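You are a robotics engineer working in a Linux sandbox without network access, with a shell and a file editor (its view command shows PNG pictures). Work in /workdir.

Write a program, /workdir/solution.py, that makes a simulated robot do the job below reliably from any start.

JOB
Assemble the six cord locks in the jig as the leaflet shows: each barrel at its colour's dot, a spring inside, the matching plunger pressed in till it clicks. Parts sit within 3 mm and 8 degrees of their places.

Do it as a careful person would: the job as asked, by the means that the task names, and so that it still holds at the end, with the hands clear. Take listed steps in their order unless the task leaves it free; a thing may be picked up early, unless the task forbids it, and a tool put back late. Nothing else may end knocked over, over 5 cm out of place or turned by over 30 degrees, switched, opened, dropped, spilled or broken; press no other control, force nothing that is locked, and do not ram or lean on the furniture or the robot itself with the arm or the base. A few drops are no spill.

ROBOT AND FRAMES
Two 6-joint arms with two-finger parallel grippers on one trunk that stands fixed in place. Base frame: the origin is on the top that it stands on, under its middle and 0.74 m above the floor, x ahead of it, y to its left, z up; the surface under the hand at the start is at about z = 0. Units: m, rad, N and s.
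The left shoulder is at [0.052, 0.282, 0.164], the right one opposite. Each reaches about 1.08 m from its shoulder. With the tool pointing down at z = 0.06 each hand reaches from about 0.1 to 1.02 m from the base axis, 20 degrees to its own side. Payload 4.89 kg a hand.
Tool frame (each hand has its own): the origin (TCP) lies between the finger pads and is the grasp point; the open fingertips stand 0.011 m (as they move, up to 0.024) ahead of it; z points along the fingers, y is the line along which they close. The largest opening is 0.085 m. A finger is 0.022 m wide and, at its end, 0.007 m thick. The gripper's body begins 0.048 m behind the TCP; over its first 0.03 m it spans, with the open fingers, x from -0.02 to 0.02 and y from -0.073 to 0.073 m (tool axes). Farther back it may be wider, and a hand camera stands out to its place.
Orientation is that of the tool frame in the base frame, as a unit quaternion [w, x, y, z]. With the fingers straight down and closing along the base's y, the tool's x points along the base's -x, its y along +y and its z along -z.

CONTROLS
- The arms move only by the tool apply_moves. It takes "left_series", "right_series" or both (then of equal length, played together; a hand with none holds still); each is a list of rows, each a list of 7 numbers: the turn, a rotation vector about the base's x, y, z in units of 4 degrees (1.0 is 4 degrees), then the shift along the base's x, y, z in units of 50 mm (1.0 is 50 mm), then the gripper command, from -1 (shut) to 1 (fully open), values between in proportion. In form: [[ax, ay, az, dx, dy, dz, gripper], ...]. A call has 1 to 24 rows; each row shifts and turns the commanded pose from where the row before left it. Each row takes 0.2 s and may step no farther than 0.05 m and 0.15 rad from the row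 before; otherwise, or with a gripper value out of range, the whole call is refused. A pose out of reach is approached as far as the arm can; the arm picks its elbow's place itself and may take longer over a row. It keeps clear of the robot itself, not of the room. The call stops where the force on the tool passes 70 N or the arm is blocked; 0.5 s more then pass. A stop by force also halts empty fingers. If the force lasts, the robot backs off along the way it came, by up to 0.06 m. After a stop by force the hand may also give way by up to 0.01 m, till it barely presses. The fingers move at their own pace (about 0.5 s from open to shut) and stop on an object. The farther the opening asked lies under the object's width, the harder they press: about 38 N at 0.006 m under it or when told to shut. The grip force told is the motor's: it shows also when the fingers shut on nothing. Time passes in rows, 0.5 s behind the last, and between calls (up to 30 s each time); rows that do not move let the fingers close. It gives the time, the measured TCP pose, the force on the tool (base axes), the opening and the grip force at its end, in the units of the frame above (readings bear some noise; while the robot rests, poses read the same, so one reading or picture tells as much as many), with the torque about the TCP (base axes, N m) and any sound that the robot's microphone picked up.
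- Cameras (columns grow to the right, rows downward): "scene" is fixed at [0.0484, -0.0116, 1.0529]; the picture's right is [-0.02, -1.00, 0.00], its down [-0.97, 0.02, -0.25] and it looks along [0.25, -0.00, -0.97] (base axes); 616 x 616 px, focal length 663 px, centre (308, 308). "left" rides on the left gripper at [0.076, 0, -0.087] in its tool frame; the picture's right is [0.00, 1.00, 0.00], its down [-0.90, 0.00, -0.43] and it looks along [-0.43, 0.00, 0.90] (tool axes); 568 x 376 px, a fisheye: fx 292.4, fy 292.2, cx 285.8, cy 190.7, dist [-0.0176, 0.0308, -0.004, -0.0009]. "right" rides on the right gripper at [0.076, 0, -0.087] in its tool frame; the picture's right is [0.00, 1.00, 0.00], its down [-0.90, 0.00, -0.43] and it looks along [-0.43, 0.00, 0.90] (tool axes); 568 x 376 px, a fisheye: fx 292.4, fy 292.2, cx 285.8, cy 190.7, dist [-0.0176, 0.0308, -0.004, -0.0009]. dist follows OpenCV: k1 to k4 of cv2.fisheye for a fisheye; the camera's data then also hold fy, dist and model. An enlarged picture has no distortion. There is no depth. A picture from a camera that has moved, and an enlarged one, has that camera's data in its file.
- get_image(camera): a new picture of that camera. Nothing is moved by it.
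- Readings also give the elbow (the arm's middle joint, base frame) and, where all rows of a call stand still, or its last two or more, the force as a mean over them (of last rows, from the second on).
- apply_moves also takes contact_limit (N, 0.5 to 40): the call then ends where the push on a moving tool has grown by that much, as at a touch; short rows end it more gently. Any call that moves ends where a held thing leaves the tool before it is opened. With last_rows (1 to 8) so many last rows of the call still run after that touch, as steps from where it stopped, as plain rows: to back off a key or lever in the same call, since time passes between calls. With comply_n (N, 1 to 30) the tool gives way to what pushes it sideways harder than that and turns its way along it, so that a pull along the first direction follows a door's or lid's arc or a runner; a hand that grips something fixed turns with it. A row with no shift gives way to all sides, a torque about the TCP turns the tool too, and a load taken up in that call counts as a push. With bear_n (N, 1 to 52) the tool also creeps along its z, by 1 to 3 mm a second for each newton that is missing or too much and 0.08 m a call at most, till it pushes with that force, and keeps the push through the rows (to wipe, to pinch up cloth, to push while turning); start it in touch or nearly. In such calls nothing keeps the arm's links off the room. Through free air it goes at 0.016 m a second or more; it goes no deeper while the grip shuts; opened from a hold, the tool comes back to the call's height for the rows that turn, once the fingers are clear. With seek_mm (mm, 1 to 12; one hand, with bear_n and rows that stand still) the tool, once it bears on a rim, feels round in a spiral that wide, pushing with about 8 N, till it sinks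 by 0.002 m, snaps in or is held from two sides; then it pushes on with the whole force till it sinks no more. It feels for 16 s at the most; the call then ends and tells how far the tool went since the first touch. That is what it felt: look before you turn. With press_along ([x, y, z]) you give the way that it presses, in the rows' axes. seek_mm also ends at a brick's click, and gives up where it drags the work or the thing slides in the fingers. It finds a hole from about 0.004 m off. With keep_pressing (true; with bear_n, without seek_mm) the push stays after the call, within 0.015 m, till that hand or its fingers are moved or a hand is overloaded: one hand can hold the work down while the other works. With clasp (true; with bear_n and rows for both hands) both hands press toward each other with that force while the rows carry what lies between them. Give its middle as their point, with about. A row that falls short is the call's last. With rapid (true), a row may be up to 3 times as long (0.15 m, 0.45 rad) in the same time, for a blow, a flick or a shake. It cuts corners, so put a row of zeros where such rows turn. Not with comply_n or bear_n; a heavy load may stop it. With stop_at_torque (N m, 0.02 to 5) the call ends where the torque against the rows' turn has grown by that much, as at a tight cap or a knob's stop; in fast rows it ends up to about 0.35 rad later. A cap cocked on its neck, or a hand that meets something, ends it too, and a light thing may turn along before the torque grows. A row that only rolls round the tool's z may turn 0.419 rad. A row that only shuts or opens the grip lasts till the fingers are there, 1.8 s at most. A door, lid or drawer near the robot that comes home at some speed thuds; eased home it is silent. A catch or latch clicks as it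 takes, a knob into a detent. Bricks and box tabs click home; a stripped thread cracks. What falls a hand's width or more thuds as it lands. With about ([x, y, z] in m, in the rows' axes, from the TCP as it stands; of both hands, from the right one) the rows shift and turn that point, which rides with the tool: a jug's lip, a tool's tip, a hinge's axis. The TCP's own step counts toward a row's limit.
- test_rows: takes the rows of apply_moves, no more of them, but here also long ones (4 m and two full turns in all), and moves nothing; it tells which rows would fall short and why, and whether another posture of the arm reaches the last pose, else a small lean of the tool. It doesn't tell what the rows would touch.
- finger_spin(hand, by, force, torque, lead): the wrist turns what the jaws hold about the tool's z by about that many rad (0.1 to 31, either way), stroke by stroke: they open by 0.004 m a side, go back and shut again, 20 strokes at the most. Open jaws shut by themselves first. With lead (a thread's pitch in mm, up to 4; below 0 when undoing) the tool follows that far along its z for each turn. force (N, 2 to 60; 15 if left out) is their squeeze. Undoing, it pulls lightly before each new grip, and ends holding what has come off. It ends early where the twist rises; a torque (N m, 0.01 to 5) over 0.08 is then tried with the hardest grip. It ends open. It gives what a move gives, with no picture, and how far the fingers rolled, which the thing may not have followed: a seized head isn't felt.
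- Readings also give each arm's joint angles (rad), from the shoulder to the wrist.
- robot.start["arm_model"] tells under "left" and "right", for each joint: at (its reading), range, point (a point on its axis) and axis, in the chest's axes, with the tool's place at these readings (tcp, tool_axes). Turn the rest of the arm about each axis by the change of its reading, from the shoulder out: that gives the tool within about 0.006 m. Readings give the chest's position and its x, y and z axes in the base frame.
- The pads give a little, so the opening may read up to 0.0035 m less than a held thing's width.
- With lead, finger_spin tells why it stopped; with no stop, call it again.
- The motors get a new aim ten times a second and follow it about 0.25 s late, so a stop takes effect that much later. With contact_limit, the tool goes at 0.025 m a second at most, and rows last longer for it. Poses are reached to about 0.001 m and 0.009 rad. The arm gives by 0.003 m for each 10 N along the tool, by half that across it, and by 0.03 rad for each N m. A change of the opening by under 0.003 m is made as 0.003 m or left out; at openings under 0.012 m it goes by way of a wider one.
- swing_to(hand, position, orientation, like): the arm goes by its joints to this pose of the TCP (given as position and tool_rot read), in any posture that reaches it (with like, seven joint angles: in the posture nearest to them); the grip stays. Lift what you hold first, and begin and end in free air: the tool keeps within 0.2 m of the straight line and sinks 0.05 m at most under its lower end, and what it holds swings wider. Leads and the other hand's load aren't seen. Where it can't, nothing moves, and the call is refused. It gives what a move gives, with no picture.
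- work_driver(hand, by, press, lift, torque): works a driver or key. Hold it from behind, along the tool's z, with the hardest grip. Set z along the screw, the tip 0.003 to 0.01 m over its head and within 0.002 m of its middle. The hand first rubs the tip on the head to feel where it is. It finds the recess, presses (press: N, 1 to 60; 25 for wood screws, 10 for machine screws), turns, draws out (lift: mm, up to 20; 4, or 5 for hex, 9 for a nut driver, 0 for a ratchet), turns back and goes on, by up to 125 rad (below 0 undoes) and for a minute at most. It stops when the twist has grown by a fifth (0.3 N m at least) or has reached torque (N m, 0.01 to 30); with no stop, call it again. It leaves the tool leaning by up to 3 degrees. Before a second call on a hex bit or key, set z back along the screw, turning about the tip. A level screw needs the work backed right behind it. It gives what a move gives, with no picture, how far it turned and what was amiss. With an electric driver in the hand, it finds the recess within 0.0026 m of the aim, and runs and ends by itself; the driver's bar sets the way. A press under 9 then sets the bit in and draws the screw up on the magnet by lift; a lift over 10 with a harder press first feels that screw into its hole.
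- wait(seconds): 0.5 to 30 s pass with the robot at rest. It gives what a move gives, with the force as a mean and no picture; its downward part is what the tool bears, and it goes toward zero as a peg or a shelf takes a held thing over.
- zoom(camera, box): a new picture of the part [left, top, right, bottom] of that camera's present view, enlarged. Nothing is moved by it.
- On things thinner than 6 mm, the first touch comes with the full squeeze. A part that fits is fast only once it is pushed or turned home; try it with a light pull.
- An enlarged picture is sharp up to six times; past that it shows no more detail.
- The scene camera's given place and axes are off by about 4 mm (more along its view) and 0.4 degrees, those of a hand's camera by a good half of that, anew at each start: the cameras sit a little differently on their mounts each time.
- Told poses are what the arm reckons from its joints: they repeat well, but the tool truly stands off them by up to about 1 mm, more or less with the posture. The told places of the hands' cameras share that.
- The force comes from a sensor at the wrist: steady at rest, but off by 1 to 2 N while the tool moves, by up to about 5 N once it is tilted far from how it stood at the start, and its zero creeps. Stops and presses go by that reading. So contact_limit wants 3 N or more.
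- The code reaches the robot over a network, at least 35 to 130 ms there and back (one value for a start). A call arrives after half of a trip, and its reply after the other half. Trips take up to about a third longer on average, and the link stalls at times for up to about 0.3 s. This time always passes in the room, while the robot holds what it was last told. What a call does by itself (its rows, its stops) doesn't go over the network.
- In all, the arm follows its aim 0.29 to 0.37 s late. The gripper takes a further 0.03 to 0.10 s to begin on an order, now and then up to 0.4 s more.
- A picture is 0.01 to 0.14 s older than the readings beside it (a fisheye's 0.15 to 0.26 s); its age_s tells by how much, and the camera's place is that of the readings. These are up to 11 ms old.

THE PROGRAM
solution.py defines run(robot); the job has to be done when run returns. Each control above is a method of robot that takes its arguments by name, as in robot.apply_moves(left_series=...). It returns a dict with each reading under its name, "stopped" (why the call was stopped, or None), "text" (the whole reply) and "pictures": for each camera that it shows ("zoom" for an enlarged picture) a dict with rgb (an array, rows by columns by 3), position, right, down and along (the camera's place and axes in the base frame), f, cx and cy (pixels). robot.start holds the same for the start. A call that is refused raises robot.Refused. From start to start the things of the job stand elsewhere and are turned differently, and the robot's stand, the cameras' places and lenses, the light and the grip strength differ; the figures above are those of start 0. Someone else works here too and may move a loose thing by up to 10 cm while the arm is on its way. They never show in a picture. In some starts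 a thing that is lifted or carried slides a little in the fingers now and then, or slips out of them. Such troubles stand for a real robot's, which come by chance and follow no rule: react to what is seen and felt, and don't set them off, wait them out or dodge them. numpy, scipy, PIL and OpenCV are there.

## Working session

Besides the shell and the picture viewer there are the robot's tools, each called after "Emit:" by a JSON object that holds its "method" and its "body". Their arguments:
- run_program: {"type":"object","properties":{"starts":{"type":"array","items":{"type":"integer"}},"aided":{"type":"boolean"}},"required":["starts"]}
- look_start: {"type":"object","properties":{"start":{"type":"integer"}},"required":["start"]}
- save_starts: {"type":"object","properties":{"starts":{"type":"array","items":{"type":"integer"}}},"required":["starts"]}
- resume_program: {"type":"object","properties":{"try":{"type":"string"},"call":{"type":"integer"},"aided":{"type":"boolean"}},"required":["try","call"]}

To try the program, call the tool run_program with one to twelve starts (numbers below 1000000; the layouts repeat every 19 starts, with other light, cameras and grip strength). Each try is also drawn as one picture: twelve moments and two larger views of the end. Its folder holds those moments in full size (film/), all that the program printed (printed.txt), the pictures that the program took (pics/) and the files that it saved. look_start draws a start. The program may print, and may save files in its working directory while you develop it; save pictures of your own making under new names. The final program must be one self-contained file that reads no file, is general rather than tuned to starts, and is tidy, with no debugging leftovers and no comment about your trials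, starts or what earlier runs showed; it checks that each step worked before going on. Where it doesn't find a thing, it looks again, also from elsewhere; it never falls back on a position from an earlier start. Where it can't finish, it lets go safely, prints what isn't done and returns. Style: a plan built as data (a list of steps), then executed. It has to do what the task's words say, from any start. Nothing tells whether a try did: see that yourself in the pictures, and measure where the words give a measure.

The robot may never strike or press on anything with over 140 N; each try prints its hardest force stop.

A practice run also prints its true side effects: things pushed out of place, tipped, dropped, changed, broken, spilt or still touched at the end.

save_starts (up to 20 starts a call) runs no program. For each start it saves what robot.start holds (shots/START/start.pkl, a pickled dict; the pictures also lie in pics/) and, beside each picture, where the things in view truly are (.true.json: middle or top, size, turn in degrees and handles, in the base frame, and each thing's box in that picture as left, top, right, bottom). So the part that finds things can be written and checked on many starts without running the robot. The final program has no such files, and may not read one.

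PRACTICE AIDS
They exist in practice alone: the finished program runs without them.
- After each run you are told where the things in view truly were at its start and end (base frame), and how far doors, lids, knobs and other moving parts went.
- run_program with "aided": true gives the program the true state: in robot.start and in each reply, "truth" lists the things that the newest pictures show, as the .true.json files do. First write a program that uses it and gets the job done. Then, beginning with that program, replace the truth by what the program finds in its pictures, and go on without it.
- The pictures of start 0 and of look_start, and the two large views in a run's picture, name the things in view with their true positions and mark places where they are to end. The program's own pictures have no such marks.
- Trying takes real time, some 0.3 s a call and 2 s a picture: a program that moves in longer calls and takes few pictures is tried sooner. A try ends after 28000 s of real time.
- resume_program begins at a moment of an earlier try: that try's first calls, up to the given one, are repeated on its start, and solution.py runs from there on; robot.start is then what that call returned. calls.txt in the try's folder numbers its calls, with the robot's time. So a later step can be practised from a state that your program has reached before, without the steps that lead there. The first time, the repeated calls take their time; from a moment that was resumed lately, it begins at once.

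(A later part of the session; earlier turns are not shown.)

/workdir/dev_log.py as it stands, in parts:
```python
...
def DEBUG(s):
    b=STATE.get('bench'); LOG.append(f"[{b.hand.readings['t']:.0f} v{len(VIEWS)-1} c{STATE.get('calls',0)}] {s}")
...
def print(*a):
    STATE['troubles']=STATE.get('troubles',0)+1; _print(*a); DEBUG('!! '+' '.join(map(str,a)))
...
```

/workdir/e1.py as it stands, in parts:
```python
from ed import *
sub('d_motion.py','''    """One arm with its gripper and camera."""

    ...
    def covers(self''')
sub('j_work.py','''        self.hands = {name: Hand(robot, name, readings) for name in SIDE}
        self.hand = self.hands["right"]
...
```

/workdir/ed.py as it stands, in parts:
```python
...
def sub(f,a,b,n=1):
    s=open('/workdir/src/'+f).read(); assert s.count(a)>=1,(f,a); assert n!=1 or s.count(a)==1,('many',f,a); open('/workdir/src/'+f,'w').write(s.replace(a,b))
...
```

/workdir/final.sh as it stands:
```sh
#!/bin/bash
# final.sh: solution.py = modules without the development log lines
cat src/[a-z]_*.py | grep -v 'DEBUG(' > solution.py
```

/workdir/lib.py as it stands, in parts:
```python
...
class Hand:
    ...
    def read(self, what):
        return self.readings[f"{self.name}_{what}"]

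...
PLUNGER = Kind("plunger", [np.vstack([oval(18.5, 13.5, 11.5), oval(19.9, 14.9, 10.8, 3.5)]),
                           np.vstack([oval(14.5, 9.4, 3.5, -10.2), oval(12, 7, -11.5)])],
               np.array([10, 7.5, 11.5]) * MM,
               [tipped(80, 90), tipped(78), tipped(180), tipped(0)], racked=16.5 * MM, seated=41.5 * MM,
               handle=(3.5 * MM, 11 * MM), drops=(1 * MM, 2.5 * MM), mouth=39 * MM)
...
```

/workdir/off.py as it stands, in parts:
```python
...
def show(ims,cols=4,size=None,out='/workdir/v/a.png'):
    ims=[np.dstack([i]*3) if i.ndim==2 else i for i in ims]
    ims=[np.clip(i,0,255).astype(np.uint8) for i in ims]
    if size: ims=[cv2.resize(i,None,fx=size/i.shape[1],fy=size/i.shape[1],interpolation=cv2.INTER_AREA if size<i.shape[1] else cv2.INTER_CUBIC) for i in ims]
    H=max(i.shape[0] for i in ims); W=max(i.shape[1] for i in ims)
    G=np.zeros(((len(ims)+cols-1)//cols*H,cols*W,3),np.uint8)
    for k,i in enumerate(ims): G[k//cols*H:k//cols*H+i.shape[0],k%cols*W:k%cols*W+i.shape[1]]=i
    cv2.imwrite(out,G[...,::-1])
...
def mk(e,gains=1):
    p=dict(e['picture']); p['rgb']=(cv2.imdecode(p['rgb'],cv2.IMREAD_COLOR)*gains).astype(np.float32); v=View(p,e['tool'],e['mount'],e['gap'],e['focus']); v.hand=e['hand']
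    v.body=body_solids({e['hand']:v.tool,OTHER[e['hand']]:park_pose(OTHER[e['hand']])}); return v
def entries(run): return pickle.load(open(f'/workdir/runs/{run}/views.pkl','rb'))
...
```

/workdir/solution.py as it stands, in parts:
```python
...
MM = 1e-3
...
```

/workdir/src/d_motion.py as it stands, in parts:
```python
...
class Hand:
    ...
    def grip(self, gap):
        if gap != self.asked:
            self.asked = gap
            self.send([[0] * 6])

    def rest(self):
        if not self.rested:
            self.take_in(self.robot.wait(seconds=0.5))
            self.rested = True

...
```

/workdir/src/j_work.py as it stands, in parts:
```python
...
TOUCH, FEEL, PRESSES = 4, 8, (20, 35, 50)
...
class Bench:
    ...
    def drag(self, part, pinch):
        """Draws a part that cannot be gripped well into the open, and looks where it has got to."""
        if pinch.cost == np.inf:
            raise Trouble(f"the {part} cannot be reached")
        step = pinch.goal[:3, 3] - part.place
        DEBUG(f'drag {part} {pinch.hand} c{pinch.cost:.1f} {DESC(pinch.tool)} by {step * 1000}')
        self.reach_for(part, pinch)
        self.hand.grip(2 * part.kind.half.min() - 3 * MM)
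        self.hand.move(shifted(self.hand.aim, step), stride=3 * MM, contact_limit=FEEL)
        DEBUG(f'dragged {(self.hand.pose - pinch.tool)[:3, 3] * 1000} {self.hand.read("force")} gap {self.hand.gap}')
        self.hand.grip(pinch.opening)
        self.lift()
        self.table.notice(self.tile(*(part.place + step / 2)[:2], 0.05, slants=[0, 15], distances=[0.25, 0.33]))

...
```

Emit:
{"method": "run_program", "body": {"starts": [243]}}

```text
start 243: the program ran to its end; ended at 1039 s after 724 calls; force stops 1, the hardest at 70 N; side effects: none; picture: runs/051_start243/film.png
truly, at the start (base frame, m): red barrel middle [0.396, 0.375, 0.018], turned -87.0 degrees; small spring middle [0.156, 0.174, 0.008], turned 178.0 degrees; red barrel middle [0.355, 0.424, 0.018], turned -109.0 degrees; small spring middle [0.136, 0.009, 0.008], turned -89.0 degrees; blue barrel middle [0.348, 0.334, 0.018], turned -92.0 degrees; small spring middle [0.294, 0.135, 0.008], turned -37.0 degrees; blue barrel middle [0.4, 0.42, 0.018], turned -75.0 degrees; small spring middle [0.14, 0.071, 0.008], turned 54.0 degrees; yellow barrel middle [0.351, 0.379, 0.018], turned -101.0 degrees; small spring middle [0.18, -0.061, 0.008], turned -161.0 degrees; yellow barrel middle [0.393, 0.33, 0.018], turned -84.0 degrees; small spring middle [0.114, 0.061, 0.008], turned 16.0 degrees; red plunger middle [0.259, -0.231, 0.017], turned -98.0 degrees; red plunger middle [0.518, -0.207, 0.007], turned -112.0 degrees; blue plunger middle [0.322, -0.092, 0.008], turned 76.0 degrees; blue plunger middle [0.454, -0.214, 0.007], turned 164.0 degrees
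truly, at the end (base frame, m): red barrel middle [0.345, 0.182, 0.026], turned 87.0 degrees; red barrel middle [0.345, 0.137, 0.026], turned 90.0 degrees; blue barrel middle [0.345, 0.093, 0.026], turned 92.0 degrees; blue barrel middle [0.345, 0.048, 0.026], turned -94.0 degrees; yellow barrel middle [0.345, -0.043, 0.026], turned 90.0 degrees; yellow barrel middle [0.345, 0.002, 0.026], turned -90.0 degrees; red plunger middle [0.345, 0.137, 0.042], turned -91.0 degrees; red plunger middle [0.345, 0.182, 0.042], turned 90.0 degrees; blue plunger middle [0.345, 0.093, 0.042], turned 90.0 degrees; blue plunger middle [0.345, 0.048, 0.042], turned 89.0 degrees; yellow plunger middle [0.345, -0.043, 0.042], turned -90.0 degrees; yellow plunger middle [0.345, 0.002, 0.042], turned 88.0 degrees
set the barrel in seat 3: it is not in the fingers
set the plunger in seat 3: the blue plunger cannot be gripped where it lies
All six cord locks are assembled.
```

```bash
cd /workdir && cp final_v2.py solution.py; grep -n -B9 -A7 'stopped=[^ ]' runs/051_start243/log.txt | cut -c1-220
```

```text
15-[97 v20 c78] grip gap 14.8 of 14.9 F 17.4 off [0.6 0.  0.7]
16-[103 v21 c82] held [-0.1  0.2 -0.1] [0.  0.1 0.6] share 0.97
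17-[103 v21 c82] seat [ 0.  -0.8  0. ]
18-[107 v21 c85] lower short 0.5 of 0 at [ 0.2 -0.   0.5]
19-[111 v22 c90] top barrel share 1.00 off 0.2 2.2
20-[111 v22 c90] content 1 yellow holds 0 dark 0.19 ring 0.00 rim 179
21-[111 v22 c90] blue barrel for 2 at [348.5 335.4  17.2] left c0.5 90/0>-90/0 
22-[121 v23 c95] refit [-0.4 -0.7 -0. ] -2 q 1.00
23-[128 v23 c100] grip gap 14.8 of 14.9 F 17.7 off [ 0.2 -0.   0.5]
24:[128 v23 c102] >> apply_moves heard=None stopped=stopped in row 24 (left hand): the held thing left the tool
25-[135 v23 c103] weak gap 10.8 asked 10.4 F 0.0
26-[135 v23 c103] !! set the barrel in seat 3: it is not in the fingers
27-[172 v33 c134] survey 10 views 16 parts racks 2 tray True lacking {}
28-[172 v33 c134] blue barrel for 2 at [400.9 420.2  17.2] left c0.8 -72/0>-90/0 
29-[183 v34 c139] refit [-0.3 -0.9 -0. ] -4 q 0.99
30-[190 v34 c144] grip gap 14.8 of 14.9 F 17.3 off [-0.5  0.   0.5]
31-[195 v35 c148] held [0.1 0.2 0.6] [-0.  -0.2  0.3] share 0.93
--
160-[734 v87 c523] top barrel share 0.65 off 0.9 -2.2
161-[734 v87 c523] content 2 blue holds 3 dark 1.01 ring 0.00 rim 143
162-[734 v87 c523] top plunger share 1.00 off 0.2 -0.3
163-[742 v87 c528] press 2 force 20 [-0.7, -1.7, 19.8] z 53.1 False
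164-[742 v87 c529] >> apply_moves heard=snap stopped=
165-[744 v87 c529] press 2 force 35 [-1.7, -3.5, 34.3] z 51.8 True
166-[753 v89 c537] inspect blue plunger -> blue plunger [322.6 -91.9   8.1] axis [ 9.  -2.8  3.4] x [2.5 9.6 1.2] q 0.92
167-[753 v89 c537] drag blue plunger right c1.2 90/0 by [-21.7 -12.5   1. ]
168-[763 v90 c541] refit [-0.1  0.3 -0. ] 0 q 0.98
169:[767 v90 c545] >> apply_moves heard=None stopped=nd): the force on the tool passed its limit at 70 N (the readings are from after the stop)
170-[771 v90 c547] dragged [0.7 1.3 4.6] [3.4, 0.6, 5.5] gap 0.0084
171-[785 v93 c559] inspect blue plunger -> blue plunger [317.1 -95.    6.8] axis [ 9.8 -0.   1.7] x [-0.3  9.9  1.5] q 0.95
172-[785 v93 c559] blue plunger for 3 at [317.1 -95.    6.8] right c4.4 -90/-0>0/-0 STAGE
173-[796 v94 c563] refit [-0.6  0.3  0. ] -1 q 0.98
174-[804 v94 c568] grip gap 22.8 of 23.0 F 18.7 off [-0. -0.  0.]
175-[822 v96 c580] inspect blue plunger -> blue plunger [ 249.9 -100.1    6.7] axis [-0.1  9.8  1.7] x [-9.9 -0.3  1.3] q 0.95
176-[822 v96 c580] blue plunger for 3 at [ 249.9 -100.1    6.7] right c2.1 90/40>-0/-40 
```

```bash
cd /workdir && python3 - <<'E'
exec(open('off.py').read())
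E=entries('051_start243')
show([mk(E[k]).rgb for k in (88,90,92)],3,size=420)
print(PLUNGER.half, E[90]['gap'], E[90]['tool'][:3,3])
E
sed -n 543,548p runs/051_start243/calls.txt; grep -h -A6 ' drag ' runs/0[34]*/log.txt | grep -E 'drag |dragged|70 N' | cut -c1-150 | head -40
```

```text
[0.01  0.007 0.011] 0.0388 [ 0.323 -0.096  0.066]
543 766.2 s apply_moves
544 767.4 s wait
545 768.5 s apply_moves
546 769.4 s apply_moves
547 770.6 s wait
548 771.7 s apply_moves
[174 v34 c132] drag yellow barrel left c4.1 -30/0 by [25. -0.  1.]
[191 v35 c141] dragged [ 0.6 -0.   0.2] [-0.4, -0.4, 0.4] gap 0.0317
[214 v39 c156] drag yellow barrel left c3.1 45/-20 by [25.  0.  1.]
[233 v40 c165] dragged [5.  0.9 1.8] [-1.5, 0.3, 4.8] gap 0.0147
[1137 v155 c778] drag blue plunger right c1.2 90/0 by [-21.7 -12.5   1. ]
[1157 v156 c787] dragged [-3.5 -2.6  5.4] [4.4, 0.1, 9.2] gap 0.0093
[456 v80 c315] drag yellow barrel right c3.1 -45/0 by [25.  0.  1.]
[474 v81 c324] dragged [4.5 1.8 1.5] [0.6, -0.2, 2.0] gap 0.0147
[952 v146 c668] drag yellow plunger right c3.0 0/0 by [-25.   0.   1.]
[970 v147 c677] dragged [1.2 1.5 9. ] [-2.4, 3.4, 12.9] gap 0.0137
[1028 v160 c721] drag yellow plunger right c4.8 -180/20 by [-25.   0.   1.]
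[1053 v161 c731] dragged [-13.2  -0.2   0.7] [0.1, 2.2, -1.9] gap 0.0116
[2450 v426 c1647] drag blue plunger left c2.6 0/-40 by [  0. -25.   1.]
[2476 v429 c1662] drag blue plunger left c1.8 -180/20 by [ -0. -25.   1.]
[2498 v430 c1672] dragged [-1.3 -3.9  1.1] [-0.6, -0.8, 1.5] gap 0.0188
[2520 v433 c1685] drag blue plunger right c3.9 0/-20 by [  0. -25.   1.]
[2545 v434 c1695] dragged [  1.  -25.8   1.6] [0.0, 2.5, -1.8] gap 0.0116
[2558 v437 c1706] drag blue plunger right c3.9 -180/20 by [  0. -25.   1.]
[2580 v438 c1715] dragged [ -1.7 -24.8   1.3] [0.8, 2.6, -1.3] gap 0.0116
[2592 v441 c1726] drag blue plunger right c1.5 0/-20 by [  0. -25.   1.]
[2616 v442 c1736] dragged [  1.  -26.1   0.4] [0.6, 2.3, -1.5] gap 0.0116
[2629 v445 c1747] drag blue plunger right c2.1 -180/20 by [ -0. -25.   1.]
[2653 v446 c1757] dragged [ -1.2 -23.6   0.2] [0.8, 2.6, -1.2] gap 0.0116
[2666 v449 c1768] drag blue plunger right c1.4 -15/-20 by [-21.7 -12.5   1. ]
[2687 v450 c1777] dragged [-21.5 -12.3   0.3] [1.0, 2.4, -1.2] gap 0.0116
[659 v108 c442] drag yellow barrel left c0.1 0/0 by [25.  0.  1.]
[677 v109 c451] dragged [26.4  0.1  1.2] [0.2, -0.2, -0.5] gap 0.0316
[318 v55 c224] drag yellow barrel left c0.4 0/-20 by [-12.5  21.7   1. ]
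[333 v56 c233] dragged [-12.4  20.7   0.9] [0.5, 0.8, 1.5] gap 0.0308
[349 v60 c247] drag yellow barrel left c0.6 0/20 by [12.5 21.7  1. ]
[364 v61 c256] dragged [13.2 21.3  0.5] [-1.5, 0.1, 0.8] gap 0.0316
[953 v154 c694] drag steel spring left c2.2 -180/0 by [ 12.5 -21.7   1. ]
[976 v155 c704] dragged [ 14.1 -20.7   0.8] [-0.9, 1.1, 0.2] gap 0.0076
[749 v89 c543] drag blue plunger right c1.4 90/0 by [-21.7 -12.5   1. ]
[765 v90 c552] dragged [-0.  -0.8  6.9] [1.7, 0.0, -0.5] gap 0.012
[622 v74 c471] drag blue plunger right c1.2 90/0 by [-21.7 -12.5   1. ]
[640 v75 c481] dragged [-3.1 -0.7  4.9] [-2.7, 0.0, 3.0] gap 0.012
```

View /workdir/v/a.png

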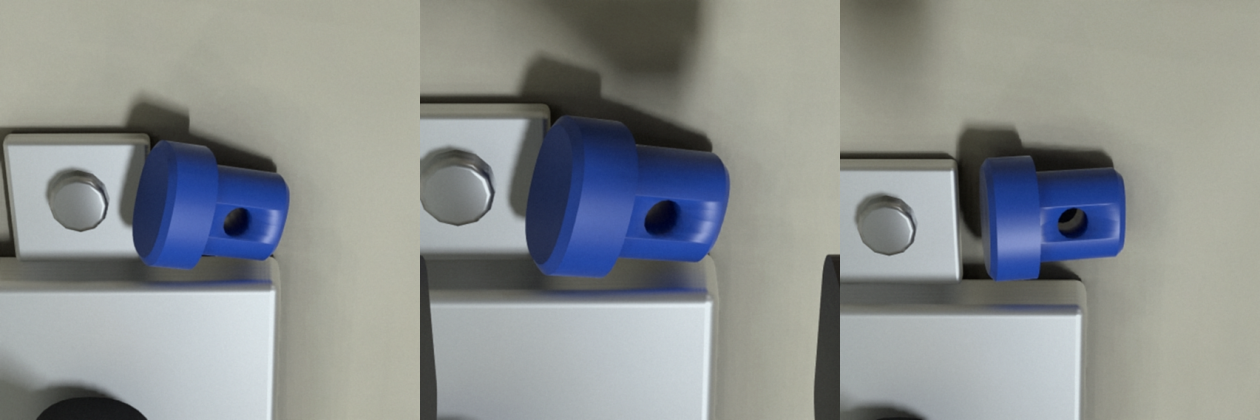

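```bash
cd /workdir && cp -r src src_v2 && python3 - <<'E'
from ed import *
sub('d_motion.py','''    def rest(self):
''','''    def nip(self, gap, most_push):
        """Closes toward this gap in small steps, till the jaws hold something or the hand is pushed."""
        calm = np.array(self.read("force"))
        while self.asked > gap and self.read("finger_force") < 12:
            self.grip(self.asked - 3.3 * MM)
            DEBUG(f'nip asked {self.asked * 1000:.1f} gap {self.gap * 1000:.1f} F {self.read("finger_force")} {self.read("force")}')
            if np.linalg.norm(self.read("force") - calm) > most_push:
                break

    def rest(self):
''')
sub('j_work.py','self.hand.grip(2 * part.kind.half.min() - 3 * MM)','self.hand.nip(2 * part.kind.half.min() - 3 * MM, FEEL)')
E
./build.sh dev_log.py
```

```text
(no output)
```

Emit:
{"method": "run_program", "body": {"starts": [243,228,224]}}

```text
start 243: the program ran to its end; ended at 974 s after 687 calls; force stops 0; side effects: none; picture: runs/052_start243/film.png
truly, at the start (base frame, m): red barrel middle [0.396, 0.375, 0.018], turned -87.0 degrees; small spring middle [0.156, 0.174, 0.008], turned 178.0 degrees; red barrel middle [0.355, 0.424, 0.018], turned -109.0 degrees; small spring middle [0.136, 0.009, 0.008], turned -89.0 degrees; blue barrel middle [0.348, 0.334, 0.018], turned -92.0 degrees; small spring middle [0.294, 0.135, 0.008], turned -37.0 degrees; blue barrel middle [0.4, 0.42, 0.018], turned -75.0 degrees; small spring middle [0.14, 0.071, 0.008], turned 54.0 degrees; yellow barrel middle [0.351, 0.379, 0.018], turned -101.0 degrees; small spring middle [0.18, -0.061, 0.008], turned -161.0 degrees; yellow barrel middle [0.393, 0.33, 0.018], turned -84.0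 degrees; small spring middle [0.114, 0.061, 0.008], turned 16.0 degrees; red plunger middle [0.259, -0.231, 0.017], turned -98.0 degrees; red plunger middle [0.518, -0.207, 0.007], turned -112.0 degrees; blue plunger middle [0.322, -0.092, 0.008], turned 76.0 degrees; blue plunger middle [0.454, -0.214, 0.007], turned 164.0 degrees
truly, at the end (base frame, m): red barrel middle [0.345, 0.182, 0.026], turned 89.0 degrees; red barrel middle [0.345, 0.137, 0.026], turned 90.0 degrees; blue barrel middle [0.345, 0.048, 0.026], turned 87.0 degrees; blue barrel middle [0.345, 0.093, 0.026], turned -93.0 degrees; yellow barrel middle [0.345, -0.043, 0.026], turned 91.0 degrees; yellow barrel middle [0.345, 0.002, 0.026], turned -92.0 degrees; red plunger middle [0.345, 0.137, 0.042], turned -92.0 degrees; red plunger middle [0.345, 0.182, 0.042], turned 90.0 degrees; blue plunger middle [0.345, 0.093, 0.042], turned 87.0 degrees; blue plunger middle [0.345, 0.048, 0.042], turned 90.0 degrees; yellow plunger middle [0.345, -0.043, 0.042], turned -89.0 degrees; yellow plunger middle [0.345, 0.002, 0.042], turned 88.0 degrees
set the plunger in seat 3: the blue plunger cannot be gripped where it lies
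set the plunger in seat 4: it is not in the fingers
All six cord locks are assembled.

start 228: the program ran to its end; ended at 945 s after 699 calls; force stops 0; side effects: none; picture: runs/052_start228/film.png
truly, at the start (base frame, m): red barrel middle [0.256, 0.249, 0.018], turned -50.0 degrees; small spring middle [0.093, 0.031, 0.008], turned -34.0 degrees; red barrel middle [0.194, 0.263, 0.018], turned -72.0 degrees; small spring middle [0.127, 0.002, 0.008], turned 114.0 degrees; blue barrel middle [0.242, 0.187, 0.018], turned -55.0 degrees; small spring middle [0.127, -0.085, 0.008], turned 10.0 degrees; blue barrel middle [0.232, 0.287, 0.018], turned -38.0 degrees; small spring middle [0.129, -0.116, 0.008], turned 62.0 degrees; yellow barrel middle [0.218, 0.225, 0.018], turned -64.0 degrees; small spring middle [0.149, -0.192, 0.008], turned -96.0 degrees; yellow barrel middle [0.28, 0.211, 0.018], turned -47.0 degrees; small spring middle [0.252, -0.215, 0.008], turned -161.0 degrees; red plunger middle [0.234, -0.277, 0.007], turned 139.0 degrees; red plunger middle [0.527, -0.317, 0.007], turned 27.0 degrees; blue plunger middle [0.312, -0.275, 0.017], turned -90.0 degrees; blue plunger middle [0.357, -0.32, 0.017], turned -90.0 degrees
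truly, at the end (base frame, m): red barrel middle [0.345, 0.038, 0.026], turned -90.0 degrees; red barrel middle [0.345, 0.083, 0.026], turned -88.0 degrees; blue barrel middle [0.345, -0.007, 0.026], turned 90.0 degrees; blue barrel middle [0.345, -0.052, 0.026], turned 88.0 degrees; yellow barrel middle [0.345, -0.097, 0.026], turned 89.0 degrees; yellow barrel middle [0.345, -0.142, 0.026], turned -88.0 degrees; red plunger middle [0.345, 0.083, 0.042], turned 91.0 degrees; red plunger middle [0.345, 0.038, 0.042], turned 90.0 degrees; blue plunger middle [0.345, -0.052, 0.042], turned -90.0 degrees; blue plunger middle [0.345, -0.007, 0.042], turned -91.0 degrees; yellow plunger middle [0.345, -0.142, 0.042], turned 93.0 degrees; yellow plunger middle [0.345, -0.097, 0.042], turned -90.0 degrees
set the plunger in seat 1: the yellow plunger cannot be gripped where it lies
All six cord locks are assembled.

start 224: the simulator could not run this start; take another
```

```bash
cd /workdir && for s in 243 228; do echo $s; grep -E -A1 '\] (drag|nip|dragged) ' runs/052_start$s/log.txt | cut -c1-170; done
```

```text
243
[630 v71 c457] drag blue plunger right c1.2 90/-20 by [-21.7 -12.5   1. ]
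[640 v72 c461] refit [-0.4  0.3 -0. ] 1 q 0.98
[646 v72 c465] nip asked 35.0 gap 34.8 F 0.0 [-0.6, 0.1, -0.9]
[647 v72 c466] nip asked 31.7 gap 31.9 F 0.4 [-0.2, -0.2, 0.1]
[649 v72 c467] nip asked 28.4 gap 27.9 F 0.0 [-1.1, -0.7, 2.0]
[650 v72 c468] nip asked 25.1 gap 24.9 F 0.0 [-1.5, -0.2, 1.9]
[651 v72 c469] nip asked 21.8 gap 17.7 F 0.5 [-0.4, -1.8, 6.8]
[652 v72 c470] nip asked 18.5 gap 17.7 F 1.1 [-0.5, -1.7, 6.8]
[652 v72 c471] >> apply_moves heard=None stopped=stopped in row 1 (right hand): the held thing left the tool
[654 v72 c471] nip asked 15.2 gap 16.3 F 0.1 [-0.5, -0.8, 1.2]
[655 v72 c472] nip asked 11.9 gap 10.1 F 4.7 [0.6, -0.6, 3.5]
[658 v72 c473] dragged [-21.1 -12.1   3. ] [-0.4, 0.2, -0.3] gap 0.0131
[671 v75 c484] inspect blue plunger -> blue plunger [299.3 -92.2   6.7] axis [ 9.8 -1.2  1.7] x [1.  9.9 1.1] q 0.94
228
[573 v69 c435] drag yellow plunger right c1.8 75/-20 by [ 12.5 -21.7   1. ]
[584 v70 c439] refit [-0.4 -0.9  0. ] -1 q 0.99
[590 v70 c443] nip asked 35.9 gap 36.0 F 0.1 [-0.1, -0.4, 0.2]
[592 v70 c444] nip asked 32.6 gap 32.8 F 0.0 [0.1, -0.3, 0.1]
[592 v70 c445] nip asked 29.3 gap 28.8 F 0.1 [-0.1, -0.2, 0.2]
[594 v70 c446] nip asked 26.0 gap 26.4 F 1.3 [0.0, -0.3, 0.3]
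[594 v70 c447] >> apply_moves heard=None stopped=stopped in row 1 (right hand): the held thing left the tool
[596 v70 c447] nip asked 22.7 gap 23.2 F 2.8 [-0.7, -1.1, 4.6]
[597 v70 c448] nip asked 19.4 gap 19.6 F 5.8 [-1.2, -2.4, 6.2]
[598 v70 c449] nip asked 16.1 gap 19.6 F 17.8 [-0.8, -3.4, 7.2]
[600 v70 c451] dragged [ 2.1 -4.   0.4] [0.1, -0.2, -0.1] gap 0.0164
[614 v73 c463] inspect yellow plunger -> yellow plunger [ 364.4 -196.7    7.3] axis [1.4 9.7 1.9] x [-9.7  1.   2. ] q 0.93
```

```bash
cd /workdir && ./final.sh && python3 t_static.py | tail -2 && cp solution.py final_v3.py && diff final_v2.py solution.py; md5sum solution.py
```

```text
attrs never read []
120 False False False
426a427,434
>     def nip(self, gap, most_push):
>         """Closes toward this gap in small steps, till the jaws hold something or the hand is pushed."""
>         calm = np.array(self.read("force"))
>         while self.asked > gap and self.read("finger_force") < 12:
>             self.grip(self.asked - 3.3 * MM)
>             if np.linalg.norm(self.read("force") - calm) > most_push:
>                 break
> 
1848c1856
<         self.hand.grip(2 * part.kind.half.min() - 3 * MM)
---
>         self.hand.nip(2 * part.kind.half.min() - 3 * MM, FEEL)
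fa619248216f242d97c3b7a1c8562a8d  solution.py
```

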